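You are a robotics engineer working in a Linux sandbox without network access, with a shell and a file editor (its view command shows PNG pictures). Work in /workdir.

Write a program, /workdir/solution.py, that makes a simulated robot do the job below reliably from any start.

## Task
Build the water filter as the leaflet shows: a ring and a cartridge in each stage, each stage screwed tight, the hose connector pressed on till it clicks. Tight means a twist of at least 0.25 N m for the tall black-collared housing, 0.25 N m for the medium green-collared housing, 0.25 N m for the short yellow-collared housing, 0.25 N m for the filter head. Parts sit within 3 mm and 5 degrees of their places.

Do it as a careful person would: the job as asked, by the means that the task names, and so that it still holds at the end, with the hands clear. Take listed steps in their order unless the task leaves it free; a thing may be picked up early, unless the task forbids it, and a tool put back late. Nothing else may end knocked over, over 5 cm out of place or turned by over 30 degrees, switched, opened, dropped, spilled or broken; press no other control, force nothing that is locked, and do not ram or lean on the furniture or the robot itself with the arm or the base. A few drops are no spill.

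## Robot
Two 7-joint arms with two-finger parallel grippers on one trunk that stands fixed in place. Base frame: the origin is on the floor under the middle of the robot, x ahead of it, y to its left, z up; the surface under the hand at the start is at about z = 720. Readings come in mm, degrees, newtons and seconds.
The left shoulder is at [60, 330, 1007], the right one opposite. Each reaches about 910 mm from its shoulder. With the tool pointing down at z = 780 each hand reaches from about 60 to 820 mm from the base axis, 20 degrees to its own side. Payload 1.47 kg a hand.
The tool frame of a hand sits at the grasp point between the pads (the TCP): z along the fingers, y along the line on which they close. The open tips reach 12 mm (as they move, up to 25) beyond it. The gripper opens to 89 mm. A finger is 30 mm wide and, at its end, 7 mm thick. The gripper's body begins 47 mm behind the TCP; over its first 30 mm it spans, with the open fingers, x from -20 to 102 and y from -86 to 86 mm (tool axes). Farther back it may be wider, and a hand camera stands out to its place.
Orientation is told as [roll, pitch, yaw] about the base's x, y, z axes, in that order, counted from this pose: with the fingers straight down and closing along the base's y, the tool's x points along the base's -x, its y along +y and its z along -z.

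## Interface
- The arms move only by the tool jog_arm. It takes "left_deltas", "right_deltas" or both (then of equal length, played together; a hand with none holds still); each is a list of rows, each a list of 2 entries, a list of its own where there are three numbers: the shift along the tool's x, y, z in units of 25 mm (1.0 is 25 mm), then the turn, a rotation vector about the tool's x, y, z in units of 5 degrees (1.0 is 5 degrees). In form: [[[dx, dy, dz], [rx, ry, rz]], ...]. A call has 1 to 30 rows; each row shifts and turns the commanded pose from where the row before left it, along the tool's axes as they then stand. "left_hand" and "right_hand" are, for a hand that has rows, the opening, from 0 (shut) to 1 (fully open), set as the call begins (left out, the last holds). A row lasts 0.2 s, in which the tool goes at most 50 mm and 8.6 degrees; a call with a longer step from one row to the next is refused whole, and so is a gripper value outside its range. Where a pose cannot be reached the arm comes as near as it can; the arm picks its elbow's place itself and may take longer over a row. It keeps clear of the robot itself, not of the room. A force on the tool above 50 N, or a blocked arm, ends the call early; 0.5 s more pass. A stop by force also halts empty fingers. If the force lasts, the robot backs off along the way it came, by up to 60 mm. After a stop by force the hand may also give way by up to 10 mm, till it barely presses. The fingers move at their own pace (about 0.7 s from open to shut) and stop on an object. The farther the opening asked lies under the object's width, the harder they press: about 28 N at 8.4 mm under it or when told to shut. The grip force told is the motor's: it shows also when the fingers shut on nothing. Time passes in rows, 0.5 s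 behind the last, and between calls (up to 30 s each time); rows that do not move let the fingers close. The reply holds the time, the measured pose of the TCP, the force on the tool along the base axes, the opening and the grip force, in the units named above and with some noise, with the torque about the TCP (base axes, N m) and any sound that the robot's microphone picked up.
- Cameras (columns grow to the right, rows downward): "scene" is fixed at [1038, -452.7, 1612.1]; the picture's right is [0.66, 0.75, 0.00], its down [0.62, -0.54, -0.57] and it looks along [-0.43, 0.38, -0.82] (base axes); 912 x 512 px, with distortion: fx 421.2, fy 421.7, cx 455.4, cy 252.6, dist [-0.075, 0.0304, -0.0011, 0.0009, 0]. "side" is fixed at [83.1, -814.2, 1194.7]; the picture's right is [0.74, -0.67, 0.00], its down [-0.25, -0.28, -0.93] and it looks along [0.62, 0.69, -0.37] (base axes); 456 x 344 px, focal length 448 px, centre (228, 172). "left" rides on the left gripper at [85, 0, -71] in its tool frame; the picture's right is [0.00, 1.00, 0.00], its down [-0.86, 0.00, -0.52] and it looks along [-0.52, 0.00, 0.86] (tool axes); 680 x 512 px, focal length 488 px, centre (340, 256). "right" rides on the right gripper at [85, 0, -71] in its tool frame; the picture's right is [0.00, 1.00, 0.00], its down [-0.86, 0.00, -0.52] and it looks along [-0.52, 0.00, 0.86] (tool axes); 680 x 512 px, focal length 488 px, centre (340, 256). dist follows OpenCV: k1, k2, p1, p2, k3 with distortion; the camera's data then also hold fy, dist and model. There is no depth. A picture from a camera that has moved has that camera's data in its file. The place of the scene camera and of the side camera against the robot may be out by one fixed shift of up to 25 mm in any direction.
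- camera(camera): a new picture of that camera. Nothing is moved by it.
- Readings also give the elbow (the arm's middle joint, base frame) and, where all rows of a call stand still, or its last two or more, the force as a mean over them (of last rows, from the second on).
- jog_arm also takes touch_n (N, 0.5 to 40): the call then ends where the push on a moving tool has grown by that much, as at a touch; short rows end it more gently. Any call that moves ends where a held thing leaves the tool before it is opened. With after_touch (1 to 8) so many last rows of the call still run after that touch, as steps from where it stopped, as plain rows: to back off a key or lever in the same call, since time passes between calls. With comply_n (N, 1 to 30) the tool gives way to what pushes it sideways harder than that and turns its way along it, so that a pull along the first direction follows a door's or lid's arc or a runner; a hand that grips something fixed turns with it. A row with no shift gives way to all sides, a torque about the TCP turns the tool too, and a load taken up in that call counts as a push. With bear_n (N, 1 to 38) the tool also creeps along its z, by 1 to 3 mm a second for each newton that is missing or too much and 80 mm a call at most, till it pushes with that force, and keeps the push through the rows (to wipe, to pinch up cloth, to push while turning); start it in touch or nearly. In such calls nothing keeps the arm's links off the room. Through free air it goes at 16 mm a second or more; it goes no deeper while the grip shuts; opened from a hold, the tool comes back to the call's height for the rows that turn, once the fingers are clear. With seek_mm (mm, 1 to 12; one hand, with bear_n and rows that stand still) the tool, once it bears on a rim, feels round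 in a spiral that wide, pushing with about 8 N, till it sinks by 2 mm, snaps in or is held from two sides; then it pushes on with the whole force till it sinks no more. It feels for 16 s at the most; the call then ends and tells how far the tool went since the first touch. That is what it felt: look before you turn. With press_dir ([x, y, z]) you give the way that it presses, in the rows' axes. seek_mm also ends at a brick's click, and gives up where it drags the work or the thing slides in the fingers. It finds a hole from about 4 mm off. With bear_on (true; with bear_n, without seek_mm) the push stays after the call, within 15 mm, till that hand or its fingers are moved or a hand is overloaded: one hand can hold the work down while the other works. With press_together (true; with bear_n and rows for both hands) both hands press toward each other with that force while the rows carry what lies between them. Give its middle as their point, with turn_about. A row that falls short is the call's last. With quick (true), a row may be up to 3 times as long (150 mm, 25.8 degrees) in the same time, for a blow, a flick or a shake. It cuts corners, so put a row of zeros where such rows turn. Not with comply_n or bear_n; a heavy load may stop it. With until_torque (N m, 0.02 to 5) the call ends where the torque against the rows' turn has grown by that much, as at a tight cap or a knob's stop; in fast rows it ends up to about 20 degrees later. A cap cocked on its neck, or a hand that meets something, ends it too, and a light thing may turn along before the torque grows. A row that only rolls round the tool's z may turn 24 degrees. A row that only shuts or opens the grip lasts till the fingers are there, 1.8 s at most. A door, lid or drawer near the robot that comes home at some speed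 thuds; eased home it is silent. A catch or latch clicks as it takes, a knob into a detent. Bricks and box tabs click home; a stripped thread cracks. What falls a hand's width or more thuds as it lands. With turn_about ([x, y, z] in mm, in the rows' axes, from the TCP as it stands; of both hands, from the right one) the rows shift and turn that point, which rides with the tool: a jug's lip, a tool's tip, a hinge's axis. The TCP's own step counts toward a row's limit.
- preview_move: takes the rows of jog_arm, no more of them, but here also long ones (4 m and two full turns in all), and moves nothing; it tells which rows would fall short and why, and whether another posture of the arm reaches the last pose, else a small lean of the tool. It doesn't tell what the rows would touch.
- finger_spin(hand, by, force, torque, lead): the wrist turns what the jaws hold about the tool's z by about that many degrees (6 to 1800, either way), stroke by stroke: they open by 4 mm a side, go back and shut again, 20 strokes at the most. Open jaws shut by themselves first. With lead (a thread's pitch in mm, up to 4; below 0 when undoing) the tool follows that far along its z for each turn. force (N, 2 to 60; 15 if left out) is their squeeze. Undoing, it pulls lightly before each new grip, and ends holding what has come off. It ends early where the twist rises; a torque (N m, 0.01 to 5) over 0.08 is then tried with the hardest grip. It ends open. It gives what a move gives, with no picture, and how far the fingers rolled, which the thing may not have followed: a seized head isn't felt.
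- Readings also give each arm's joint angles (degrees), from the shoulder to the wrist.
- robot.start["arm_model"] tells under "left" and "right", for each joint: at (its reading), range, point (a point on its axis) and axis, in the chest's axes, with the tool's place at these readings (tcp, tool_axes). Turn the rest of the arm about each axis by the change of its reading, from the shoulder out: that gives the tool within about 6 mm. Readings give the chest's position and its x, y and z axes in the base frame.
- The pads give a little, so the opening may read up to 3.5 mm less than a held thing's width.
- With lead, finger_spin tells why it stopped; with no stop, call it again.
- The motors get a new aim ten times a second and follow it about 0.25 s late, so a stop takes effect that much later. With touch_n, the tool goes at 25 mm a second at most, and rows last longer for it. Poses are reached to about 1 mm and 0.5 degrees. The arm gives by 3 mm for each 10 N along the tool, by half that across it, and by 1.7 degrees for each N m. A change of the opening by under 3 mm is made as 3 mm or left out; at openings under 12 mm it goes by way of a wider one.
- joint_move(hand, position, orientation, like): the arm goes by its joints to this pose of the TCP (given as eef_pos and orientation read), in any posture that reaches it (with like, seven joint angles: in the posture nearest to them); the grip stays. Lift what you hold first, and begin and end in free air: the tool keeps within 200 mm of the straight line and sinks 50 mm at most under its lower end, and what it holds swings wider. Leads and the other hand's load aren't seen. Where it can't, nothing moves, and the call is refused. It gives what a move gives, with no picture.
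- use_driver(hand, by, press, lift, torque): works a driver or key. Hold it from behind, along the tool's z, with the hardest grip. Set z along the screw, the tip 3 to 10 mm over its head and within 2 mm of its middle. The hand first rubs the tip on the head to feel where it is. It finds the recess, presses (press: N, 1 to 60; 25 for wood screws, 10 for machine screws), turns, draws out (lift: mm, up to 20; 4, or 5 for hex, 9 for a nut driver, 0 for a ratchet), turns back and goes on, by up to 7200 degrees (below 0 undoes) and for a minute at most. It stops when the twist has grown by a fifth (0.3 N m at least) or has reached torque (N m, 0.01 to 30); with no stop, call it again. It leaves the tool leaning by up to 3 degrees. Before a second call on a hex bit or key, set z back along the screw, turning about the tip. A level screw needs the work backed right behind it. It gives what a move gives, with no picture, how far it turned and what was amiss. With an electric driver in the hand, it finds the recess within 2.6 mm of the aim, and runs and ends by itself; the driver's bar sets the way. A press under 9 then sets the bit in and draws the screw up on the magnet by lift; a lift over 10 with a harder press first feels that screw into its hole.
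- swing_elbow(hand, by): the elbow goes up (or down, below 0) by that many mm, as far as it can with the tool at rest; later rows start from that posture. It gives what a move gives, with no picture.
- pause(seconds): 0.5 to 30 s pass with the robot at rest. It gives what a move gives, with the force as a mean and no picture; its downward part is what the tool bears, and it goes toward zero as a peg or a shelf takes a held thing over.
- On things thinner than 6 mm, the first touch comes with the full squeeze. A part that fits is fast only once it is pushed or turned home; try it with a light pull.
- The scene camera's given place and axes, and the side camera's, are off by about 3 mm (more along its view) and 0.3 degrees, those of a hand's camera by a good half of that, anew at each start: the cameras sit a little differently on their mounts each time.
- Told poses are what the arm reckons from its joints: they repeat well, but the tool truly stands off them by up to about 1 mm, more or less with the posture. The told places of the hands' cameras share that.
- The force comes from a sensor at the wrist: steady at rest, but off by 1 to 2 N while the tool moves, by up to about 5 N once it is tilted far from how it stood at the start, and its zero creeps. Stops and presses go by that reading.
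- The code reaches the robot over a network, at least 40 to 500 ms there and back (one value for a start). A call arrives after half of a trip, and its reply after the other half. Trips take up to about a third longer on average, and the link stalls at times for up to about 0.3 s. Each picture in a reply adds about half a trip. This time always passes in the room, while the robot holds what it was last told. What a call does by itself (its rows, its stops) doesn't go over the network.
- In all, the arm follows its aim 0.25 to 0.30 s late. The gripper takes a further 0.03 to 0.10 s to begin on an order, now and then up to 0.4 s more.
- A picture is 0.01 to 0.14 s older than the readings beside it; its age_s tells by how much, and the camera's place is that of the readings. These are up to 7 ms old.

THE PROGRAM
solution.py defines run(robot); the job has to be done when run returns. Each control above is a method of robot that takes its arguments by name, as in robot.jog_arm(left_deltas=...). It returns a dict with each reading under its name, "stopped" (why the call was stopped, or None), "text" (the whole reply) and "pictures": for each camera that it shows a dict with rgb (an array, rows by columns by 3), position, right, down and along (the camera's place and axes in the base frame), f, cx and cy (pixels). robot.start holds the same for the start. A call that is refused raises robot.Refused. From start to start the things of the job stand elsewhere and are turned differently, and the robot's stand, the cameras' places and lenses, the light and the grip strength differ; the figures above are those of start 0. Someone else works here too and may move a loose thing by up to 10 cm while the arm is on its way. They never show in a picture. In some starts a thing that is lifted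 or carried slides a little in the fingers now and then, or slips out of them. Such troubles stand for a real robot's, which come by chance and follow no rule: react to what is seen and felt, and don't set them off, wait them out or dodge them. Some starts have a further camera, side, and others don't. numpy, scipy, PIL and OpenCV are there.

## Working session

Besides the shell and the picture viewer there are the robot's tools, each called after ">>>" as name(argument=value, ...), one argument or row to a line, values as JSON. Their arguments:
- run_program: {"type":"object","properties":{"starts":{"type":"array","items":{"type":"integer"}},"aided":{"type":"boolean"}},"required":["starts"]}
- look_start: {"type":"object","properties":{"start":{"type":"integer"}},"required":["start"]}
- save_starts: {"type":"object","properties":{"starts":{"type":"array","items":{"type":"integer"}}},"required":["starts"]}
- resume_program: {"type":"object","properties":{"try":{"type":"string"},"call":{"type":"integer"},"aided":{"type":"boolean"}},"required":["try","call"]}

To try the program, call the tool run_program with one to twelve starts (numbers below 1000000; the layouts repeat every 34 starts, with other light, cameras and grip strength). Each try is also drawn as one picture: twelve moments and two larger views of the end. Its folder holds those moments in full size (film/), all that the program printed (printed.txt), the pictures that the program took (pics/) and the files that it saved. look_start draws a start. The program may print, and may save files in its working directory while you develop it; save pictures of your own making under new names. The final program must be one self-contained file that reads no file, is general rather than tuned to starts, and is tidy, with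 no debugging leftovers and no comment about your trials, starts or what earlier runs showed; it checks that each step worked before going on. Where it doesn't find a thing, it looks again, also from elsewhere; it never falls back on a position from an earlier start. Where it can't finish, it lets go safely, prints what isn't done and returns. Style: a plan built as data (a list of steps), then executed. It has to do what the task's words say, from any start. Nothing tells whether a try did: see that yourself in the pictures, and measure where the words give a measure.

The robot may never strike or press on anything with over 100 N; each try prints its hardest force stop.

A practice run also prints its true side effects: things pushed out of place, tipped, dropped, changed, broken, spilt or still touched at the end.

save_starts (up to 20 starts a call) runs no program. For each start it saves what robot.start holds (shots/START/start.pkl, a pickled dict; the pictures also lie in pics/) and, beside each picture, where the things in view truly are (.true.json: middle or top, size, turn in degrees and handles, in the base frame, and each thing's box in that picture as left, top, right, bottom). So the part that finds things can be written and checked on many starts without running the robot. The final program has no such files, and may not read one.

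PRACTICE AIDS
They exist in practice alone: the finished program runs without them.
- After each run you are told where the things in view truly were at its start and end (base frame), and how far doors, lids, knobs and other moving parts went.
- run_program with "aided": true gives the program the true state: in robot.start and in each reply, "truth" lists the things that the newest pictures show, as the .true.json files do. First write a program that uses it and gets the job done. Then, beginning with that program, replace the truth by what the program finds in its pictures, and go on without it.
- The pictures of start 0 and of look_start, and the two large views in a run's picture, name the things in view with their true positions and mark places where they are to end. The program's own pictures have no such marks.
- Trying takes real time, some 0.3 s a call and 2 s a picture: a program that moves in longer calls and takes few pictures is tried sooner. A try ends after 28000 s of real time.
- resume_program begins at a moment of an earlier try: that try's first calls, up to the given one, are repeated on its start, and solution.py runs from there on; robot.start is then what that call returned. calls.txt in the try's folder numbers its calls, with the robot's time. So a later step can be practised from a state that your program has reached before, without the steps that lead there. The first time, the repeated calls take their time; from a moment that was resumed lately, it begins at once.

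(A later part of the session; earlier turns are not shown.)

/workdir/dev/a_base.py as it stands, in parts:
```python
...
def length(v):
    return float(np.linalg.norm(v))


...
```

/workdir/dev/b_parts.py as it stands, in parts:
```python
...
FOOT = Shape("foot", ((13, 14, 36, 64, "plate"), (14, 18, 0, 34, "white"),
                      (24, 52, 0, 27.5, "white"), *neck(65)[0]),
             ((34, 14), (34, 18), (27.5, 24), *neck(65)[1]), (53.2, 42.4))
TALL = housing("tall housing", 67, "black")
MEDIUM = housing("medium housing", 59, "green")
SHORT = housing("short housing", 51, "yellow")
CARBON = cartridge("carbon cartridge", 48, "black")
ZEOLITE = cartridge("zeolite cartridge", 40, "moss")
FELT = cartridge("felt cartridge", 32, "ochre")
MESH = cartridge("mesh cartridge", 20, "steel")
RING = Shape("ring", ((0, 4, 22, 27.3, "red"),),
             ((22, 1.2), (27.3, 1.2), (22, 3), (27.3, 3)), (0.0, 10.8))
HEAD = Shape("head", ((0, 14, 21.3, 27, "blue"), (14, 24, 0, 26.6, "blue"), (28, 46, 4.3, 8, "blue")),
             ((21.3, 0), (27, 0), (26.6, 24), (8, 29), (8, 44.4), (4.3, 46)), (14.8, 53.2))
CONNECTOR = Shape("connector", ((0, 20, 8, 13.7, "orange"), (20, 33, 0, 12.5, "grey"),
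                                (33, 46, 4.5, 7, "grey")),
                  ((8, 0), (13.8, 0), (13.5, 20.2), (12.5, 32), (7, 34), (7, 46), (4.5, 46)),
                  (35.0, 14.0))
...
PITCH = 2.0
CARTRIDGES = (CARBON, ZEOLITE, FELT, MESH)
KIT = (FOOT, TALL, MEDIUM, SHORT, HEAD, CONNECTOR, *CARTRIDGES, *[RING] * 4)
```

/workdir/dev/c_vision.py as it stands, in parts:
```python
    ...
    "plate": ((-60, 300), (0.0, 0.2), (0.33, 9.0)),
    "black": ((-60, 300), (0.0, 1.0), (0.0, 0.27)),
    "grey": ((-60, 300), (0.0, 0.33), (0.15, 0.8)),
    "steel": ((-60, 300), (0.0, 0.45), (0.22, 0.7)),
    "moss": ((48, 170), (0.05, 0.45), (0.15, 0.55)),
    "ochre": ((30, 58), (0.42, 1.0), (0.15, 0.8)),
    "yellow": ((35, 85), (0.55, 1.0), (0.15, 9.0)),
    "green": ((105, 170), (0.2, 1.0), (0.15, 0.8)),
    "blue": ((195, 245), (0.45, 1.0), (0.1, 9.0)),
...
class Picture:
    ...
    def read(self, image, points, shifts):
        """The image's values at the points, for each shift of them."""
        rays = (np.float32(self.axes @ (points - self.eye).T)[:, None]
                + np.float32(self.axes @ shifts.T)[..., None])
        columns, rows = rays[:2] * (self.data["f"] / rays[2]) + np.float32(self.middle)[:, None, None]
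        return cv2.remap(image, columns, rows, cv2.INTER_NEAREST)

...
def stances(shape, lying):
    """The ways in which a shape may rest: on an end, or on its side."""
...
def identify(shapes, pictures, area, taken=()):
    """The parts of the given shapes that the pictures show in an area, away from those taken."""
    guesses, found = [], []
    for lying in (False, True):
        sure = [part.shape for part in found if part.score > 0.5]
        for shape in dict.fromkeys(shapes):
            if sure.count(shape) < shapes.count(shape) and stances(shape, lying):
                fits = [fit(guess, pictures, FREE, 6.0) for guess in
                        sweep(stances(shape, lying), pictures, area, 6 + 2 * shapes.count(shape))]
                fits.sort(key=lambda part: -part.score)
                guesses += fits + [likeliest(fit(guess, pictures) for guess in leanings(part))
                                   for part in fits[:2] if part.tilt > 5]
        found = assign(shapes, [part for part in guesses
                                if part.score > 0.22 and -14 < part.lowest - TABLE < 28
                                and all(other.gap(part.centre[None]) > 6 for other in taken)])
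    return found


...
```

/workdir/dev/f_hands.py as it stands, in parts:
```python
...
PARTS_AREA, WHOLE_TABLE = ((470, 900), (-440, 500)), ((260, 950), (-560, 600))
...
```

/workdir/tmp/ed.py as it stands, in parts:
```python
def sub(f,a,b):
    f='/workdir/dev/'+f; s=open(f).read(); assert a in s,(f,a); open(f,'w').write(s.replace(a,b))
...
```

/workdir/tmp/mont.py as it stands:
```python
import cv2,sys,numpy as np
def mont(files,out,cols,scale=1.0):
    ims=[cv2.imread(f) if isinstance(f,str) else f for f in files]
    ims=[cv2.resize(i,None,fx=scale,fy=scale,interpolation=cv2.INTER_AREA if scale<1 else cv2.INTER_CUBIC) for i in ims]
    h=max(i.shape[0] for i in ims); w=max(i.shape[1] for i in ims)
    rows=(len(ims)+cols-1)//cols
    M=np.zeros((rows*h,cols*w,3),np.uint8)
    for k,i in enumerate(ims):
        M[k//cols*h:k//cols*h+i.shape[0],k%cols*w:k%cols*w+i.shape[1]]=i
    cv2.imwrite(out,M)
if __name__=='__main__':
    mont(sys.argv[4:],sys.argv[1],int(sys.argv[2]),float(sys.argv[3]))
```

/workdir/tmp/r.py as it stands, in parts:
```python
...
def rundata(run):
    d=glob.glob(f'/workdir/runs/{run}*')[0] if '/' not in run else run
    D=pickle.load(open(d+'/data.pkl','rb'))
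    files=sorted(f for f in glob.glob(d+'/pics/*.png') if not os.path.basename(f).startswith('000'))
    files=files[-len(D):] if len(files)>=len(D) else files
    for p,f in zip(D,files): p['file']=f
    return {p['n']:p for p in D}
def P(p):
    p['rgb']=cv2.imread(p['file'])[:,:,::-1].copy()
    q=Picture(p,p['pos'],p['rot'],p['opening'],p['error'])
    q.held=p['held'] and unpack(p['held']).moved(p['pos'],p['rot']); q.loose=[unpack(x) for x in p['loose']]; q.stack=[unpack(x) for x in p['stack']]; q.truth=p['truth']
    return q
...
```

```bash
cd /workdir; cat tmp/r.py tmp/sv.py tmp/sv2.py tmp/ed.py tmp/lib.py; ls runs | tail -40
```

```text
"""helpers for runs: P(run,n) -> Picture, parts"""
import sys,glob,pickle,os,cv2,numpy as np
sys.path.insert(0,'/workdir/tmp')
from mont import mont
_src=''.join(open(f).read() for f in sorted(glob.glob('/workdir/dev/[a-g]_*.py')))
exec(compile(''.join(l for l in _src.splitlines(True) if not l.rstrip().endswith('# DBG')),'SRC','exec'),globals())
np.set_printoptions(precision=2,suppress=True,linewidth=200)
SH={s.name:s for s in KIT}
def unpack(q): return q and Part(SH[q[0]],q[1],q[2])
def rundata(run):
    d=glob.glob(f'/workdir/runs/{run}*')[0] if '/' not in run else run
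    D=pickle.load(open(d+'/data.pkl','rb'))
    files=sorted(f for f in glob.glob(d+'/pics/*.png') if not os.path.basename(f).startswith('000'))
    files=files[-len(D):] if len(files)>=len(D) else files
    for p,f in zip(D,files): p['file']=f
    return {p['n']:p for p in D}
def P(p):
    p['rgb']=cv2.imread(p['file'])[:,:,::-1].copy()
    q=Picture(p,p['pos'],p['rot'],p['opening'],p['error'])
    q.held=p['held'] and unpack(p['held']).moved(p['pos'],p['rot']); q.loose=[unpack(x) for x in p['loose']]; q.stack=[unpack(x) for x in p['stack']]; q.truth=p['truth']
    return q
def draw(q,parts=(),s=1.0,box=None):
    im=np.ascontiguousarray(q.data['rgb'][:,:,::-1]); x0=y0=0
    if box is not None:
        c,h=box; u,v=q.project(c).astype(int); x0,y0=int(np.clip(u-h,0,680-2*h)),int(np.clip(v-h,0,512-2*h)); im=im[y0:y0+2*h,x0:x0+2*h]
    im=cv2.resize(im,None,fx=s,fy=s,interpolation=cv2.INTER_CUBIC if s>1 else cv2.INTER_AREA)
    for part,col in zip(parts,[(255,0,255),(0,255,255),(255,255,0)]*9):
        for a,b in q.project(q.outline(part,[o for o in parts if o is not part])[0]): cv2.circle(im,(int((a+.5-x0)*s),int((b+.5-y0)*s)),0 if s<1.5 else 1,col,-1)
    return im
exec(open('tmp/r.py').read())
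import itertools
NM={'tall black-collared housing':TALL,'medium green-collared housing':MEDIUM,'short yellow-collared housing':SHORT,'carbon cartridge':CARBON,'zeolite cartridge':ZEOLITE,'felt cartridge':FELT,'mesh cartridge':MESH}
def tpart(t,sh):
    a=turn(UP,t['yaw'])@turn([1,0,0],t['tilt'])@UP; c=np.array(t['centre'],float); own=NM[t['name']]
    return Part(sh,c+a*(own.height/2-sh.height),a)
for r in sys.argv[1:]:
    D=rundata('runs/'+r); Q=[P(D[n]) for n in sorted(D)[:6]]
    T={t['name']:t for q in Q for t in q.truth if t['name'] in NM}
    out=[]
    for name,own in NM.items():
        fam=CARTRIDGES if own in CARTRIDGES else (TALL,MEDIUM,SHORT)
        f=[fit(tpart(T[name],sh),Q,FREE,6.0) for sh in fam]
        out.append(own.name[:4]+('L' if T[name]['tilt']>45 else ' ')+'/'.join(('%02d'+('*' if p.shape is own else ''))%(p.score*100) for p in f))
    print(r,' '.join(out))
exec(open('tmp/r.py').read())
NM={'tall black-collared housing':TALL,'medium green-collared housing':MEDIUM,'carbon cartridge':CARBON,'zeolite cartridge':ZEOLITE}
for r in sys.argv[1:]:
    D=rundata('runs/'+r); Q=[P(D[n]) for n in sorted(D)[:6]]
    T={t['name']:t for q in Q for t in q.truth if t['name'] in NM}
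    out=[]
    for name,sh in NM.items():
        t=T[name]
        if t['tilt']>10: out.append(' '*34); continue
        p=fit(Part(sh,np.array(t['centre'])-UP*sh.height/2),Q,FREE,6.0)
        pts,nor,col=sh.skin; v=[]
        for q in Q:
            ok=((unit(p.inside(q.eye)-pts)*nor).sum(1)>0.3)&q.visible(p,pts)&(col==sh.colour)
            if ok.any(): v.append(q.read(q.hsv,p.outside(pts[ok]),UNSHIFTED)[0])
        v=np.vstack(v); pc=lambda k,m:'%d-%d'%tuple(np.percentile(v[:,k],(25,75))*m)
        out.append(('%s h%s s%s v%s'%(name[:4],pc(0,1),pc(1,100),pc(2,100))).ljust(34))
    print(r[4:].ljust(8),*out)
def sub(f,a,b):
    f='/workdir/dev/'+f; s=open(f).read(); assert a in s,(f,a); open(f,'w').write(s.replace(a,b))
def between(f,a,b,new):
    f='/workdir/dev/'+f; s=open(f).read(); i=s.index(a); j=s.index(b,i) if b else len(s); open(f,'w').write(s[:i]+new+s[j:])
import sys,glob,time
from vz import *
_src=''.join(open(f).read() for f in sorted(glob.glob('/workdir/dev/[a-e]_*.py')))
exec(compile(_src,'SRC','exec'),globals())
np.set_printoptions(precision=2,suppress=True,linewidth=200)
NAMES={'filter foot':FOOT,'tall black-collared housing':TALL,'medium green-collared housing':MEDIUM,'short yellow-collared housing':SHORT,'filter head':HEAD,'sealing ring':RING,'carbon cartridge':CARBON,'zeolite cartridge':ZEOLITE,'felt cartridge':FELT,'mesh cartridge':MESH,'hose connector':CONNECTOR}
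def tpart(t):
    sh=NAMES[t['name']]; a=turn(UP,t['yaw'])@turn([1,0,0],t['tilt'])@UP
    c=np.array(t['centre'],float)
    if t['tilt']==0: c[2]=t['foot_top_z'][0]+sh.height/2
    return Part(sh,c-a*sh.height/2,a)
def pic(p,err=np.zeros(6)): return Picture(p,p['pos'],p['rot'],p['opening'],err)
def overlay(P,parts,half=90,s=3,others=()):
    u,v=P.project(parts[0].centre).astype(int); x0,y0=int(np.clip(u-half,0,680-2*half)),int(np.clip(v-half,0,512-2*half))
    im=cv2.resize(np.ascontiguousarray(P.data['rgb'][y0:y0+2*half,x0:x0+2*half,::-1]),None,fx=s,fy=s,interpolation=cv2.INTER_CUBIC)
    for part,col in zip(parts,[(255,0,255),(0,255,255),(255,255,0)]*9):
        for a,b in P.project(P.outline(part,others)[0]): cv2.circle(im,(int((a+.5-x0)*s),int((b+.5-y0)*s)),1,col,-1)
    return im
STARTS=(2,4,8,13,17,18,26,31)
def pairs(s):
    D=data(s)
    for i in range(4,len(D)-1):
        if D[i]['tag']==D[i+1]['tag'] and (i<5 or D[i-1]['tag']!=D[i]['tag']):
            ts=[t for t in D[i+1]['truth'] if t['name']==D[i]['tag']]
            if not ts: continue
            t=min(ts,key=lambda t:length(np.array(t['centre'])[:2]-D[i+1]['pos'][:2]))
            yield t,[pic(D[i]),pic(D[i+1])]
008_start16
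009_start16
010_start16
011_start16
012_start16
013_start13
013_start17
013_start18
013_start2
013_start26
013_start31
013_start4
013_start8
014_start16
014_start20
014_start5
014_start6
015_start0
015_start32
016_start0
017_start0
017_start13
017_start17
017_start18
017_start2
017_start20
017_start32
017_start8
018_start10
018_start18
018_start19
018_start20
018_start24
018_start27
018_start29
018_start30
018_start31
018_start33
018_start4
018_start9
```

```bash
cd /workdir; for s in 18 20 19 4 9 10 29 30 27; do echo "== $s"; grep -E "screwed|press [0-9-]|snap|survey" runs/018_start$s/printed.txt | cut -c1-220; done | head -150
```

```text
== 18
  17   43 survey 14 of 14 conn [ 868 -225  739] t91 s0.43 err[-2.6 -0.1  4.7] T90
 254  463   screwed twist 0.77 [-1.4  1.5  1. ] [('filt', 75.0), ('tall', -157.0)]
 446  783   screwed twist 0.54 [-0.2  0.5  0.7] [('filt', 75.0), ('tall', -159.0), ('medi', -123.0)]
 621 1075   screwed twist 0.58 [-0.5  0.3  0.3] [('filt', 75.0), ('tall', -160.0), ('medi', -128.0), ('shor', 125.0)]
 810 1388   screwed twist 0.43 [0.4 0.7 0.7] [('filt', 75.0), ('tall', -160.0), ('medi', -130.0), ('shor', 121.0), ('filt', -143.0)]
 878 1510     press 10.6 [-0.6 -0.2  4.8] 
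 879 1511     press 9.9 [-1.  -1.4  8. ] 
 880 1513     press 8.9 [-0.8 -0.8 11.6] 
 881 1514     press 4.4 [0.1 0.2 8.6] 
 882 1516     press 4.3 [-1.  -1.  13.4] 
 883 1518     press 3.9 [-1.2 -1.4 16.2] 
 884 1519     press 3.1 [-0.7 -1.5 19.5] 
 885 1521     press 1.6 [-1.6 -2.5 21.7] 
 886 1522     press 1.3 [-0.2 -2.3 26. ] 
 887 1524     press 1.1 [-1.5 -2.4 29. ] 
 888 1526    ! jog_arm {'heard': 'snap'}
 888 1526     press -3.0 [ 0.5 -2.4 28. ] snap
== 20
  17   49 survey 14 of 14 tall [712 276 749] t89 s0.53 err[ 0.9  1.8 -1.5] T90 conn [ 796 -247  739] t97 s0.37 err[-1.  -1.9  6.2] T98 carb [ 692 -120  758] t3 s0.82 err[-0.4 -1.9  5.3] T0 felt [ 560 -127  739] t1 s0.60 
 235  527   screwed twist 0.61 [-0.1 -0.2 -0.2] [('filt', -125.0), ('tall', 61.0)]
 385  834   screwed twist 0.58 [0.3 0.1 0.4] [('filt', -125.0), ('tall', 58.0), ('medi', -151.0)]
 556 1176   screwed twist 0.58 [-0.  1.  1.] [('filt', -125.0), ('tall', 57.0), ('medi', -156.0), ('shor', -98.0)]
 714 1496   screwed twist 0.64 [0.5 0.5 0.2] [('filt', -125.0), ('tall', 56.0), ('medi', -159.0), ('shor', -105.0), ('filt', 43.0)]
 785 1650     press 11.4 [-1.5 -1.2  5.5] 
 786 1652     press 10.7 [-1.1 -1.2  8. ] 
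 787 1654     press 6.8 [-0.7 -0.5  5.7] 
 788 1655     press 6.2 [-1.5 -1.7  9.8] 
 789 1657     press 5.5 [-0.9 -1.2 14.3] 
 790 1659     press 4.9 [-1.7 -1.5 18. ] 
 791 1661     press 3.7 [-1.2 -1.9 20.6] 
 792 1663     press 2.7 [-1.2 -2.3 24.7] 
 793 1665    ! jog_arm {'heard': 'snap'}
 793 1665     press -1.2 [-1.6 -2.4 23.8] snap
== 19
  17   44 survey 14 of 14 tall [664 207 753] t90 s0.60 err[ 1.8 -1.4  1.6] T90 conn [ 755 -344  734] t89 s0.67 err[ 1.9 -0.6 -1.1] T88 ring [ 636 -335  740] t17 s0.50 err[-2.9 -1.   1. ] T0
 234  470   screwed twist 0.64 [-0.   0.2  0.5] [('filt', -82.0), ('tall', -26.0)]
 400  760   screwed twist 0.56 [0.7 0.2 0.6] [('filt', -83.0), ('tall', -28.0), ('medi', -156.0)]
 551 1024   screwed twist 0.60 [0.  0.5 0.2] [('filt', -83.0), ('tall', -28.0), ('medi', -160.0), ('shor', -20.0)]
 696 1286   screwed twist 0.58 [0.3 0.7 0.7] [('filt', -83.0), ('tall', -29.0), ('medi', -163.0), ('shor', -26.0), ('filt', -157.0)]
 766 1408     press 11.8 [-1.2 -1.4  5. ] 
 767 1410     press 10.6 [-1.2 -0.8  8.1] 
 768 1411     press 9.8 [-1.9 -1.2 11.1] 
 769 1413     press 5.9 [ 0.  -0.9  9.5] 
 770 1415     press 5.4 [-2.3 -1.5 14. ] 
 771 1416     press 5.0 [-1.5 -1.6 16.7] 
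 772 1418     press 4.3 [-1.  -2.4 20.8] 
 773 1420     press 3.0 [-1.  -1.9 23.2] 
 774 1421     press 1.9 [-2.  -2.4 26.9] 
 775 1423    ! jog_arm {'heard': 'snap'}
 775 1423     press -1.5 [-2.6 -2.1 26. ] snap
== 4
  17   49 survey 14 of 14 foot [698  83 755] t1 s0.74 err[-3.7 -2.2  3.2] T0 tall [685 328 752] t89 s0.64 err[-1.9 -2.4  0.6] T90 conn [ 779 -359  732] t89 s0.65 err[ 0.2 -0.1 -2.2] T90
 278  624   screwed twist 0.98 [-1.3  1.2  1.2] [('filt', -107.0), ('tall', -117.0)]
 428  932   screwed twist 0.74 [ 0.3 -0.1  0.6] [('filt', -107.0), ('tall', -118.0), ('medi', 150.0)]
 579 1240   screwed twist 0.46 [-0.1 -0.4  0.3] [('filt', -107.0), ('tall', -119.0), ('medi', 147.0), ('shor', -20.0)]
 745 1584   screwed twist 0.63 [0.1 0.8 0.4] [('filt', -107.0), ('tall', -120.0), ('medi', 144.0), ('shor', -26.0), ('filt', -147.0)]
 811 1721     press 10.0 [-0.5 -1.9  5.4] 
 812 1723     press 9.5 [ 0.3 -1.6  8.3] 
 813 1725     press 8.7 [ 0.  -2.6 11.8] 
 814 1727     press 4.8 [-0.1 -1.5  9.8] 
 815 1729     press 4.0 [-0.4 -1.  13.9] 
 816 1731     press 3.6 [-0.9 -1.9 18.8] 
 817 1733     press 2.9 [-0.8 -2.3 21.6] 
 818 1734     press 2.4 [ 0.2 -2.7 24.6] 
 819 1736     press 1.9 [-1.4 -3.5 29.5] 
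 820 1738    ! jog_arm {'heard': 'snap'}
 820 1738     press -1.7 [ 1.7 -1.4 27.7] snap
== 9
  17   48 survey 14 of 14 conn [ 836 -395  734] t90 s0.32 err[ 2.9 -3.6 -0.5] T90
 207  426   screwed twist 0.85 [-0.5  0.6  1.1] [('filt', -96.0), ('tall', -154.0)]
 354  700   screwed twist 0.78 [-0.1  0.2  0.9] [('filt', -96.0), ('tall', -157.0), ('medi', -157.0)]
 506  979   screwed twist 0.56 [-0.8 -0.   0.5] [('filt', -97.0), ('tall', -158.0), ('medi', -160.0), ('shor', -156.0)]
 653 1255   screwed twist 0.54 [-0.1  0.2  0. ] [('filt', -97.0), ('tall', -159.0), ('medi', -162.0), ('shor', -162.0), ('filt', -168.0)]
 721 1381     press 9.4 [-0.7 -0.4  3.4] 
 722 1383     press 9.1 [-1.3 -0.8  7.3] 
 723 1384     press 5.1 [-0.6  0.4  6.3] 
 724 1386     press 4.2 [-1.4 -0.4  9.8] 
 725 1388     press 3.7 [-0.6 -1.  12.3] 
 726 1390     press 3.2 [-0.6 -0.5 15.1] 
 727 1391     press 2.7 [-1.  -1.5 19.3] 
 728 1393    ! jog_arm {'heard': 'snap'}
 728 1393     press -2.8 [-0.3 -1.4 16.4] snap
== 10
  17   44 survey 14 of 14 conn [ 777 -291  742] t89 s0.57 err[-0.4  1.2 -1.3] T90
 238  457   screwed twist 0.68 [-0.7  1.   1.1] [('filt', -113.0), ('tall', -149.0)]
 387  723   screwed twist 0.53 [-0.3  0.9  0.9] [('filt', -113.0), ('tall', -151.0), ('medi', 76.0)]
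 534  982   screwed twist 0.58 [0.1 0.5 1. ] [('filt', -113.0), ('tall', -152.0), ('medi', 72.0), ('shor', -152.0)]
 714 1303   screwed twist 0.62 [0.2 0.8 0.3] [('filt', -113.0), ('tall', -155.0), ('medi', 64.0), ('shor', -166.0), ('filt', -161.0)]
 789 1435     press 9.5 [-0.3 -0.4  4.9] 
 790 1436     press 5.8 [-0.5 -0.8  4.6] 
 791 1438     press 5.4 [ 0.2 -0.1  6.9] 
 792 1440     press 4.8 [-0.7 -1.  10. ] 
 793 1442     press 3.9 [-1.6 -1.8 14.1] 
 794 1443     press 3.4 [-1.8 -2.2 16.7] 
 795 1445     press 2.8 [-1.6 -2.  19.4] 
 796 1446    ! jog_arm {'heard': 'snap'}
 796 1446     press -1.3 [-1.4 -1.6 18.7] snap
== 29
  17   48 survey 14 of 14 tall [699 377 752] t90 s0.74 err[1.  2.2 0.7] T90 conn [ 850 -187  732] t90 s0.52 err[ 1.6  1.1 -2.2] T90
 257  522   screwed twist 0.83 [-0.5 -0.9  0.4] [('filt', 97.0), ('tall', -133.0)]
 406  797   screwed twist 0.60 [-0.5 -0.9  0. ] [('filt', 97.0), ('tall', -135.0), ('medi', -49.0)]
 552 1068   screwed twist 0.58 [-0.1  0.5  0.9] [('filt', 97.0), ('tall', -135.0), ('medi', -53.0), ('shor', -145.0)]
 725 1390   screwed twist 0.54 [-0.5  0.3  0.3] [('filt', 97.0), ('tall', -138.0), ('medi', -58.0), ('shor', -154.0), ('filt', 119.0)]
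 818 1558     press 10.7 [-0.4 -1.1  5.2] 
 819 1560     press 10.2 [-0.9 -1.9  8.2] 
 820 1562     press 6.3 [-0.8 -1.8  7.5] 
 821 1564     press 5.7 [-1.4 -2.2 10.7] 
 822 1566     press 5.2 [-1.  -2.1 13.9] 
 823 1567     press 4.4 [-0.8 -1.3 17.2] 
 824 1569     press 3.9 [-1.1 -1.8 20.4] 
 825 1571     press 3.3 [-0.8 -3.1 23.8] 
 826 1572    ! jog_arm {'heard': 'snap'}
 826 1572     press -0.9 [ 0.8 -0.9 22.5] snap
== 30
  17   43 survey 14 of 14 tall [719 325 750] t90 s0.71 err[ 2.6  1.9 -1.1] T90 conn [ 757 -197  735] t91 s0.50 err[ 3.1  0.9 -7.5] T90 mesh [ 760 -149  733] t1 s0.76 err[ 2.4  0.6 -6.3] T0 ring [ 617 -228  732] t1 s0.82 
 276  515   screwed twist 0.92 [-1.6  1.3  0.9] [('filt', -106.0), ('tall', -77.0)]
 427  769   screwed twist 0.51 [0.  0.3 0.5] [('filt', -106.0), ('tall', -78.0), ('medi', 66.0)]
 576 1021   screwed twist 0.49 [0.1 0.7 0.7] [('filt', -106.0), ('tall', -79.0), ('medi', 64.0), ('shor', -144.0)]
 754 1322   screwed twist 0.53 [ 0.1  0.2 -0.2] [('filt', -106.0), ('tall', -80.0), ('medi', 59.0), ('shor', -153.0), ('filt', -37.0)]
 868 1506     press 9.1 [ 0.1 -0.1  4.1] 
 869 1508     press 6.7 [-0.6 -1.5  5.3] 
 870 1510     press 4.9 [ 0.  -0.2  6.2] 
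 871 1511     press 4.3 [-0.6 -0.8  9.4] 
 872 1513     press 3.8 [-1.4 -1.8 12.3] 
 873 1514     press 2.8 [-0.5 -1.8 15.4] 
 874 1516     press 2.1 [-0.8 -1.9 18.1] 
 875 1518    ! jog_arm {'heard': 'snap'}
 875 1518     press -1.1 [-0.5 -1.8 16.6] snap
== 27
  17   48 survey 14 of 14 tall [695 331 754] t89 s0.44 err[-1.1 -1.4  3.4] T90 conn [ 799 -245  740] t88 s0.39 err[-3.3 -3.9  5.9] T90 ring [ 550 -231  744] t1 s0.86 err[-2.8 -2.8  5.1] T0 ring [ 628 -236  744] t1 s0.77 
 250  498   screwed twist 0.65 [-0.1  0.9  0.9] [('filt', -126.0), ('tall', -106.0)]
 401  765   screwed twist 0.57 [-0.   0.5  1.2] [('filt', -126.0), ('tall', -109.0), ('medi', -149.0)]
 546 1024   screwed twist 0.64 [ 0.  -0.   0.3] [('filt', -126.0), ('tall', -110.0), ('medi', -154.0), ('shor', -52.0)]
 693 1289   screwed twist 0.46 [-0.1  0.9  0.5] [('filt', -126.0), ('tall', -110.0), ('medi', -155.0), ('shor', -56.0), ('filt', -147.0)]
 770 1424     press 11.5 [-0.8 -0.6  5.7] 
 771 1426     press 10.9 [-1.  -0.2  9.1] 
 772 1427     press 7.1 [-0.3  0.2  7. ] 
 773 1429     press 6.6 [-1.1 -0.9 10.9] 
 774 1431     press 6.2 [-0.9 -0.1 14.3] 
 775 1432     press 5.3 [-1.2 -1.4 18.5] 
 776 1434     press 4.1 [-1.  -1.2 21.7] 
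 777 1436     press 3.4 [-1.8 -1.9 24.9] 
 778 1438    ! jog_arm {'heard': 'snap'}
 778 1438     press 0.0 [-2.4 -2.  23.8] snap
```

```bash
cd /workdir; ls runs/018_start20 | head; ls runs/018_start20/film | head -20; tail -c 3000 runs/018_start20/printed.txt | head -30; grep -E "set down|grasp" runs/018_start20/printed.txt | head -5
```

```text
calls.txt
data.pkl
film
film.png
pics
printed.txt
solution.py
00_0s.png
01_49s.png
02_117s.png
03_183s.png
04_291s.png
05_401s.png
06_615s.png
07_849s.png
08_1050s.png
09_1228s.png
10_1518s.png
11_1694s.png
press 2.7 [-1.2 -2.3 24.7] 
 793 1665    ! jog_arm {'heard': 'snap'}
 793 1665     press -1.2 [-1.6 -2.4 23.8] snap
 805 1684   seen conn [402  36 976] t0 s0.98 err[ 0.7 -0.4 -0.5] T1 0.86 0.89 moved 1.2
 805 1684   track 0.83 [0.4 0. ] head [401  36 947] t0 s0.00 err[-0.  -0.5  0. ] T0
 805 1684   seat off [ 0.7  0.1 -0.5]
 805 1684   track 0.97 [0.6 0.1] conn [402  36 976] t0 s0.00 err[ 0.5 -0.4  0. ] T1
 806 1690   park [-109.7   87.5  132.4   -3.2  -37.4   16.1   38. ]
The filter is built.
                                                                                                                                                                                                                                                                                                                                                                                                                                                                                                                                                                                                                                                                                                                                                                                                                                                                                                                                                                                                                                                                                                                                                                                                                                                                                                                                                                                               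                                                                                                                                                                                                                                                                                                                                                                                                                                                                                                                                                                                                                                                                                                                                                                                                                                                                                                                                                                                                                                                                                                                                                                                                     
  22   82   grasp left top cost 0.1 lean 0 w 42 [0. 0. 1.]
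  31   99   set down at [403.6  35.6 752.5] [0. 0. 1.] lean 1
  68  188   grasp right top cost 0.8 lean 0 w 11 [0. 0. 1.]
  94  237   grasp right top cost 0.1 lean 0 w 32 [0. 0. 1.]
 122  294   grasp left side cost 3.2 lean 50 w 55 [0. 0. 1.]
```

View /workdir/start0/pics/000_scene.png

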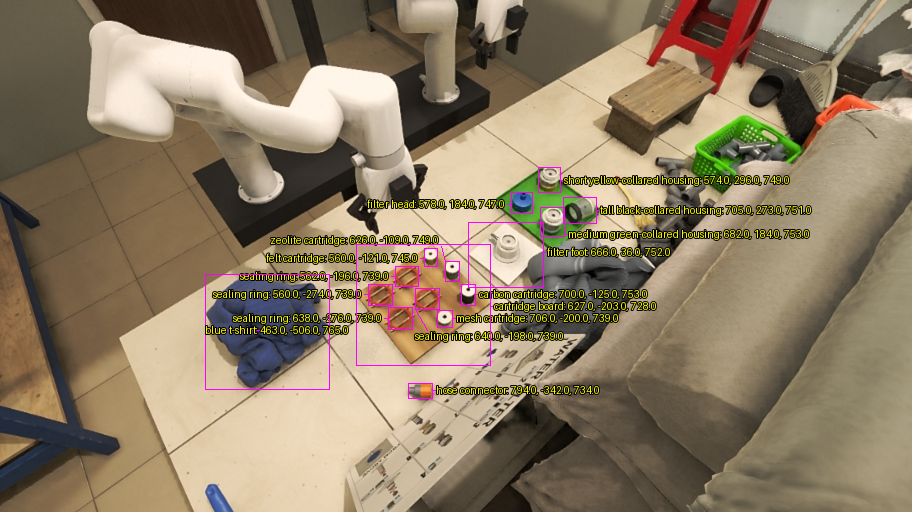

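```bash
cd /workdir; cat > tmp/id.py <<'EOF'
exec(open('tmp/r.py').read())
import time
NM={'filter foot':FOOT,'tall black-collared housing':TALL,'medium green-collared housing':MEDIUM,'short yellow-collared housing':SHORT,'filter head':HEAD,'sealing ring':RING,'carbon cartridge':CARBON,'zeolite cartridge':ZEOLITE,'felt cartridge':FELT,'mesh cartridge':MESH,'hose connector':CONNECTOR}
for r in sys.argv[1:]:
    D=rundata('runs/'+r); Q=[P(D[n]) for n in sorted(D)[:6]]
    T=[t for q in Q for t in q.truth if t['name'] in NM]
    t0=time.process_time(); parts=identify(list(KIT),Q,PARTS_AREA); t1=time.process_time()-t0
    out=[]
    for p in parts:
        e=min(length(p.centre-t['centre']) for t in T if NM[t['name']] is p.shape)
        out.append('%s%02d%s'%(p.shape.name[:2],p.score*100,'!%d'%e if e>9 else ''))
    print(r,len(parts),'%.0fs'%t1,*out,flush=True)
EOF
cat > tmp/e.py <<'EOF'
exec(open('/workdir/tmp/ed.py').read())
sub('c_vision.py','"black": ((-60, 300), (0.0, 1.0), (0.0, 0.27)),','"black": ((-60, 300), (0.0, 1.0), (0.0, 0.2)),')
sub('c_vision.py','"moss": ((48, 170), (0.05, 0.45), (0.15, 0.55)),','"moss": ((42, 170), (0.05, 0.45), (0.16, 0.55)),')
sub('c_vision.py','"green": ((105, 170), (0.2, 1.0), (0.15, 0.8)),','"green": ((98, 170), (0.2, 1.0), (0.16, 0.8)),')
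sub('b_parts.py','CARTRIDGES = (CARBON, ZEOLITE, FELT, MESH)\nKIT = (FOOT, TALL, MEDIUM, SHORT, HEAD,','HOUSINGS, CARTRIDGES = (TALL, MEDIUM, SHORT), (CARBON, ZEOLITE, FELT, MESH)\nKIT = (FOOT, *HOUSINGS, HEAD,')
EOF
python3 tmp/e.py; export OMP_NUM_THREADS=1 OPENBLAS_NUM_THREADS=1
R=$(cd runs; ls -d 017_* 018_*); python3 tmp/sv.py $R; python3 tmp/sv2.py $R
```

```text
017_start0 tallL38*/21/16 medi 32/84*/31 shor 39/63/88* carb 93*/38/35/31 zeol 33/80*/35/68 felt 34/36/70*/35 mesh 26/31/51/74*
017_start13 tallL15*/11/18 medi 51/80*/34 shor 39/39/95* carb 94*/38/35/31 zeol 37/93*/36/78 felt 36/38/92*/36 mesh 11/14/17/15*
017_start17 tallL10*/09/09 medi 43/93*/35 shor 39/46/88* carb 96*/41/34/34 zeol 40/90*/40/71 felt 37/42/77*/40 mesh 17/23/28/68*
017_start18 tall 92*/48/34 medi 34/92*/32 shor 50/48/93* carb 102*/38/35/35 zeol 36/99*/39/84 felt 37/43/91*/39 mesh 30/29/46/86*
017_start2 tall 74*/56/32 medi 34/79*/31 shor 37/63/72* carb 66*/30/25/30 zeol 29/67*/28/57 felt 28/31/63*/46 mesh 19/20/25/70*
017_start20 tallL41*/15/17 medi 39/84*/31 shor 41/57/89* carb 80*/33/25/31 zeol 34/71*/32/58 felt 30/30/64*/36 mesh 24/26/44/65*
017_start32 tall 78*/37/34 medi 30/77*/29 shor 40/57/89* carb 81*/34/28/26 zeol 29/72*/29/62 felt 32/31/62*/54 mesh 28/31/56/74*
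017_start8 tall 85*/49/36 medi 33/86*/33 shor 42/59/91* carb 84*/34/29/28 zeol 32/81*/32/69 felt 32/44/60*/40 mesh 24/24/32/68*
018_start10 tall 73*/49/30 medi 44/75*/32 shor 38/47/77* carb 92*/38/33/32 zeol 36/87*/36/76 felt 35/51/71*/38 mesh 22/22/30/71*
018_start18 tall 87*/41/32 medi 33/89*/31 shor 49/53/90* carb 102*/39/34/35 zeol 37/97*/38/80 felt 37/47/83*/39 mesh 29/30/47/84*
018_start19 tallL05*/09/06 medi 33/84*/32 shor 39/49/80* carb 94*/41/36/33 zeol 36/86*/35/62 felt 35/37/73*/40 mesh 26/30/56/78*
018_start20 tallL44*/10/17 medi 38/85*/32 shor 38/60/91* carb 83*/34/29/30 zeol 33/69*/32/60 felt 29/33/59*/51 mesh 25/26/47/69*
018_start24 tallL23*/15/17 medi 34/83*/33 shor 44/56/96* carb 81*/36/30/31 zeol 30/78*/32/63 felt 27/34/66*/35 mesh 14/15/15/58*
018_start27 tallL06*/16/04 medi 32/75*/32 shor 38/50/86* carb 81*/36/29/29 zeol 33/77*/33/68 felt 34/36/76*/57 mesh 27/27/40/76*
018_start29 tallL06*/13/07 medi 38/79*/34 shor 37/50/87* carb 105*/41/36/36 zeol 39/102*/41/87 felt 39/42/92*/41 mesh 30/29/37/81*
018_start30 tallL07*/06/06 medi 37/86*/33 shor 40/49/98* carb 82*/33/28/28 zeol 31/76*/33/65 felt 32/32/60*/48 mesh 27/27/34/75*
018_start31 tallL09*/06/02 medi 57/70*/31 shor 40/52/92* carb 89*/35/31/31 zeol 49/81*/35/55 felt 34/36/78*/33 mesh 11/13/13/25*
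018_start33 tallL03*/03/03 medi 52/94*/37 shor 40/42/95* carb 91*/38/32/31 zeol 34/86*/34/70 felt 34/40/77*/37 mesh 28/32/50/81*
018_start4 tallL05*/07/09 medi 32/84*/33 shor 38/57/92* carb 94*/41/35/32 zeol 37/90*/38/76 felt 36/43/69*/39 mesh 26/30/53/85*
018_start9 tall 79*/49/33 medi 35/77*/30 shor 34/42/78* carb 92*/37/33/31 zeol 37/84*/34/67 felt 33/35/80*/34 mesh 29/27/38/83*
start0                                      medi h110-114 s45-54 v24-29        carb h30-37 s26-38 v10-13          zeol h51-64 s25-29 v27-37         
start13                                     medi h106-109 s50-61 v17-24        carb h33-37 s29-38 v10-13          zeol h54-64 s27-32 v24-32         
start17                                     medi h114-122 s47-54 v21-24        carb h29-43 s13-23 v8-11           zeol h60-77 s20-24 v23-29         
start18  tall h108-112 s54-76 v10-12        medi h119-127 s42-46 v26-30        carb h28-53 s7-18 v10-12           zeol h74-92 s17-20 v26-37         
start2   tall h105-108 s58-70 v10-18        medi h114-122 s43-51 v22-28        carb h17-33 s8-16 v7-11            zeol h59-78 s16-20 v25-31         
start20                                     medi h110-116 s46-56 v22-27        carb h38-47 s18-27 v8-10           zeol h63-78 s23-29 v23-33         
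start32  tall h95-101 s57-74 v11-18         medi h105-110 s41-55 v25-30        carb h36-41 s23-28 v10-13          zeol h56-67 s24-28 v27-36         
start8   tall h107-112 s55-69 v11-16        medi h120-130 s41-51 v24-31        carb h100-222 s3-10 v10-12         zeol h90-113 s12-16 v26-32        
start10  tall h114-121 s52-65 v10-16        medi h127-134 s46-53 v19-26        carb h155-221 s5-12 v8-10          zeol h78-99 s13-17 v24-33         
start18  tall h107-113 s51-74 v10-13        medi h118-126 s40-48 v27-30        carb h29-49 s8-17 v10-11           zeol h75-90 s17-21 v26-36         
start19                                     medi h106-111 s46-56 v24-29        carb h33-37 s29-39 v10-13          zeol h49-69 s26-31 v25-34         
start20                                     medi h111-116 s46-57 v22-26        carb h38-47 s20-27 v8-10           zeol h64-78 s22-29 v22-33         
start24                                     medi h111-116 s38-48 v25-31        carb h22-39 s13-25 v8-10           zeol h60-74 s19-22 v28-35         
start27                                     medi h111-117 s36-46 v26-33        carb h25-39 s14-22 v11-14          zeol h47-74 s22-25 v31-40         
start29                                     medi h112-120 s38-54 v20-29        carb h25-39 s11-20 v10-12          zeol h66-81 s20-23 v25-34         
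start30                                     medi h120-129 s37-47 v24-33        carb h16-32 s7-11 v11-13           zeol h65-88 s15-19 v27-37         
start31                                     medi h112-120 s48-58 v17-22        carb h26-32 s23-33 v7-9            zeol h53-66 s23-28 v18-24         
start33                                     medi h104-112 s42-52 v19-25        carb h27-39 s14-28 v10-12          zeol h57-83 s19-26 v27-35         
start4                                      medi h116-125 s40-48 v28-31        carb h46-66 s8-12 v11-13           zeol h85-92 s20-23 v26-32         
start9   tall h102-107 s63-76 v10-16        medi h109-117 s43-55 v22-29        carb h30-37 s20-29 v9-11           zeol h59-72 s21-26 v22-33         
```

```bash
cd /workdir; cat > tmp/e.py <<'EOF'
exec(open('/workdir/tmp/ed.py').read())
sub('c_vision.py','''        for shape in dict.fromkeys(shapes):
            if sure.count(shape) < shapes.count(shape) and stances(shape, lying):
''','''        for shape in dict.fromkeys(shapes):
            kin = next((family for family in (HOUSINGS, CARTRIDGES) if shape in family), [shape])
            if any(sure.count(other) < shapes.count(other) for other in kin) and stances(shape, lying):
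''')
EOF
python3 tmp/e.py; export OMP_NUM_THREADS=1 OPENBLAS_NUM_THREADS=1
python3 tmp/id.py $(cd runs; ls -d 017_*) 018_start31 018_start33 > tmp/o1.txt &
python3 tmp/id.py $(cd runs; ls -d 018_* | grep -v -E "31|33") > tmp/o2.txt; wait; cat tmp/o1.txt tmp/o2.txt
```

```text
017_start0 14 28s fo61 ta39 me84 sh87 he73 co36 ca93 ze79 fe71 me76 ri83 ri78 ri71 ri88
017_start13 14 27s fo69 ta76 me80 sh95 he67 co63 ca93 ze93 fe91 me77 ri80 ri77 ri72 ri67
017_start17 14 28s fo75 ta46 me93 sh88 he74 co34 ca96 ze91 fe79 me70 ri82 ri79 ri68 ri72
017_start18 14 6s fo86 ta91 me92 sh93 he91 co44 ca102 ze97 fe93 me87 ri83 ri72 ri79 ri68
017_start2 14 8s fo64 ta73 me79 sh72 he75 co35 ca66 ze68 fe63 me71 ri73 ri76 ri72 ri59
017_start20 14 29s fo66 ta42 me84 sh89 he73 co36 ca80 ze68 fe64 me65 ri89 ri81 ri66 ri80
017_start32 14 7s fo58 ta79 me77 sh89 he62 co62 ca82 ze71 fe64 me74 ri81 ri66 ri48 ri89
017_start8 14 8s fo73 ta85 me86 sh91 he81 co49 ca85 ze80 fe60 me69 ri71 ri65 ri59 ri52
018_start31 14 24s fo63 ta39 me70 sh92 he67 co59 ca90 ze81 fe79 me59 ri66 ri62 ri68 ri49
018_start33 14 33s fo73 ta73 me94 sh95 he85 co51 ca89 ze86 fe77 me80 ri75 ri68 ri68 ri66
018_start10 14 7s fo64 ta73 me75 sh77 he76 co57 ca92 ze85 fe72 me72 ri83 ri78 ri69 ri76
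018_start18 14 6s fo88 ta87 me89 sh90 he88 co43 ca101 ze98 fe84 me84 ri83 ri79 ri73 ri71
018_start19 14 29s fo64 ta43 me84 sh80 he75 co66 ca94 ze84 fe72 me78 ri82 ri81 ri76 ri50
018_start20 14 34s fo67 ta45 me83 sh91 he77 co36 ca81 ze71 fe59 me69 ri89 ri84 ri83 ri67
018_start24 14 25s fo74 ta46 me83 sh95 he78 co51 ca72 ze67 fe63 me59 ri80 ri70 ri60 ri64
018_start27 14 26s fo67 ta34 me77 sh86 he72 co39 ca83 ze77 fe77 me75 ri86 ri77 ri61 ri72
018_start29 14 24s fo89 ta65 me79 sh87 he85 co51 ca105 ze102 fe92 me81 ri85 ri85 ri79 ri72
018_start30 14 27s fo61 ta65 me86 sh98 he90 co49 ca83 ze76 fe61 me75 ri81 ri70 ri70 ri70
018_start4 14 29s fo74 ta45 me84 sh92 he88 co65 ca95 ze91 fe72 me86 ri78 ri73 ri71 ri67
018_start9 14 9s fo65 ta79 me77 sh77 he66 co31 ca92 ze84 fe80 me83 ri79 ri84 ri77 ri71
```

```bash
cd /workdir; cat > tmp/e.py <<'EOF'
exec(open('/workdir/tmp/ed.py').read())
sub('c_vision.py','"black": ((-60, 300), (0.0, 1.0), (0.0, 0.2)),','"black": ((-60, 300), (0.0, 1.0), (0.0, 0.245)),')
EOF
python3 tmp/e.py; grep -n '"black":' dev/c_vision.py; grep -n "kin" dev/c_vision.py; export OMP_NUM_THREADS=1 OPENBLAS_NUM_THREADS=1
python3 tmp/id.py $(cd runs; ls -d 017_*) 018_start31 018_start33 > tmp/o1.txt &
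python3 tmp/id.py $(cd runs; ls -d 018_* | grep -v -E "31|33") > tmp/o2.txt; wait; cat tmp/o1.txt tmp/o2.txt; python3 tmp/sv.py 018_start31 018_start33 017_start13
```

```text
8:    "black": ((-60, 300), (0.0, 1.0), (0.0, 0.245)),
187:    points, normals, colours = part.shape.skin
295:            kin = next((family for family in (HOUSINGS, CARTRIDGES) if shape in family), [shape])
296:            if any(sure.count(other) < shapes.count(other) for other in kin) and stances(shape, lying):
017_start0 14 30s fo61 ta49 me84 sh87 he73 co36 ca93 ze79 fe71 me76 ri83 ri78 ri71 ri88
017_start13 14 28s fo69 ta83 me80 sh95 he67 co63 ca94 ze93 fe91 me77 ri80 ri77 ri72 ri67
017_start17 14 29s fo75 ta50 me93 sh88 he74 co34 ca96 ze91 fe79 me70 ri82 ri79 ri68 ri72
017_start18 14 8s fo86 ta91 me92 sh93 he91 co44 ca102 ze97 fe93 me87 ri83 ri72 ri79 ri68
017_start2 14 9s fo64 ta75 me79 sh72 he75 co35 ca66 ze68 fe63 me71 ri73 ri76 ri72 ri59
017_start20 14 32s fo66 ta50 me84 sh89 he73 co36 ca80 ze68 fe64 me65 ri89 ri81 ri66 ri80
017_start32 14 6s fo58 ta79 me77 sh89 he62 co62 ca82 ze71 fe64 me74 ri81 ri66 ri48 ri89
017_start8 14 8s fo73 ta88 me86 sh91 he81 co49 ca85 ze80 fe60 me69 ri71 ri65 ri59 ri52
018_start31 14 27s fo63 ta43 me70 sh92 he67 co59 ca90 ze81 fe79 me59 ri66 ri62 ri68 ri49
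018_start33 14 34s fo73 ta81 me94 sh95 he85 co51 ca91 ze86 fe77 me80 ri75 ri68 ri68 ri66
018_start10 14 8s fo64 ta76 me75 sh77 he76 co57 ca93 ze85 fe72 me72 ri83 ri78 ri69 ri76
018_start18 14 8s fo88 ta87 me89 sh90 he88 co43 ca101 ze98 fe84 me84 ri83 ri79 ri73 ri71
018_start19 14 29s fo64 ta57 me84 sh80 he75 co66 ca95 ze84 fe72 me78 ri82 ri81 ri76 ri50
018_start20 14 32s fo67 ta53 me83 sh91 he77 co36 ca81 ze71 fe59 me69 ri89 ri84 ri83 ri67
018_start24 14 29s fo74 ta57 me83 sh95 he78 co51 ca74 ze67 fe63 me59 ri80 ri70 ri60 ri64
018_start27 14 28s fo67 ta40 me77 sh86 he72 co39 ca83 ze77 fe77 me75 ri86 ri77 ri61 ri72
018_start29 14 29s fo89 ta74 me79 sh87 he85 co51 ca105 ze102 fe92 me81 ri85 ri85 ri79 ri72
018_start30 14 25s fo61 ta70 me86 sh98 he90 co49 ca83 ze76 fe61 me75 ri81 ri70 ri70 ri70
018_start4 14 30s fo74 ta63 me84 sh92 he88 co65 ca95 ze91 fe72 me86 ri78 ri73 ri71 ri67
018_start9 14 9s fo65 ta81 me77 sh77 he66 co31 ca93 ze84 fe80 me83 ri79 ri84 ri77 ri71
018_start31 tallL10*/06/02 medi 70/70*/31 shor 51/52/92* carb 89*/35/31/31 zeol 70/81*/35/55 felt 38/36/78*/33 mesh 11/13/13/25*
018_start33 tallL03*/03/03 medi 67/94*/37 shor 40/42/95* carb 93*/38/32/31 zeol 36/86*/34/70 felt 34/40/77*/37 mesh 28/32/50/81*
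017_start13 tallL17*/11/18 medi 64/80*/34 shor 39/39/95* carb 95*/38/35/31 zeol 48/93*/36/78 felt 36/38/92*/36 mesh 11/14/17/15*
```

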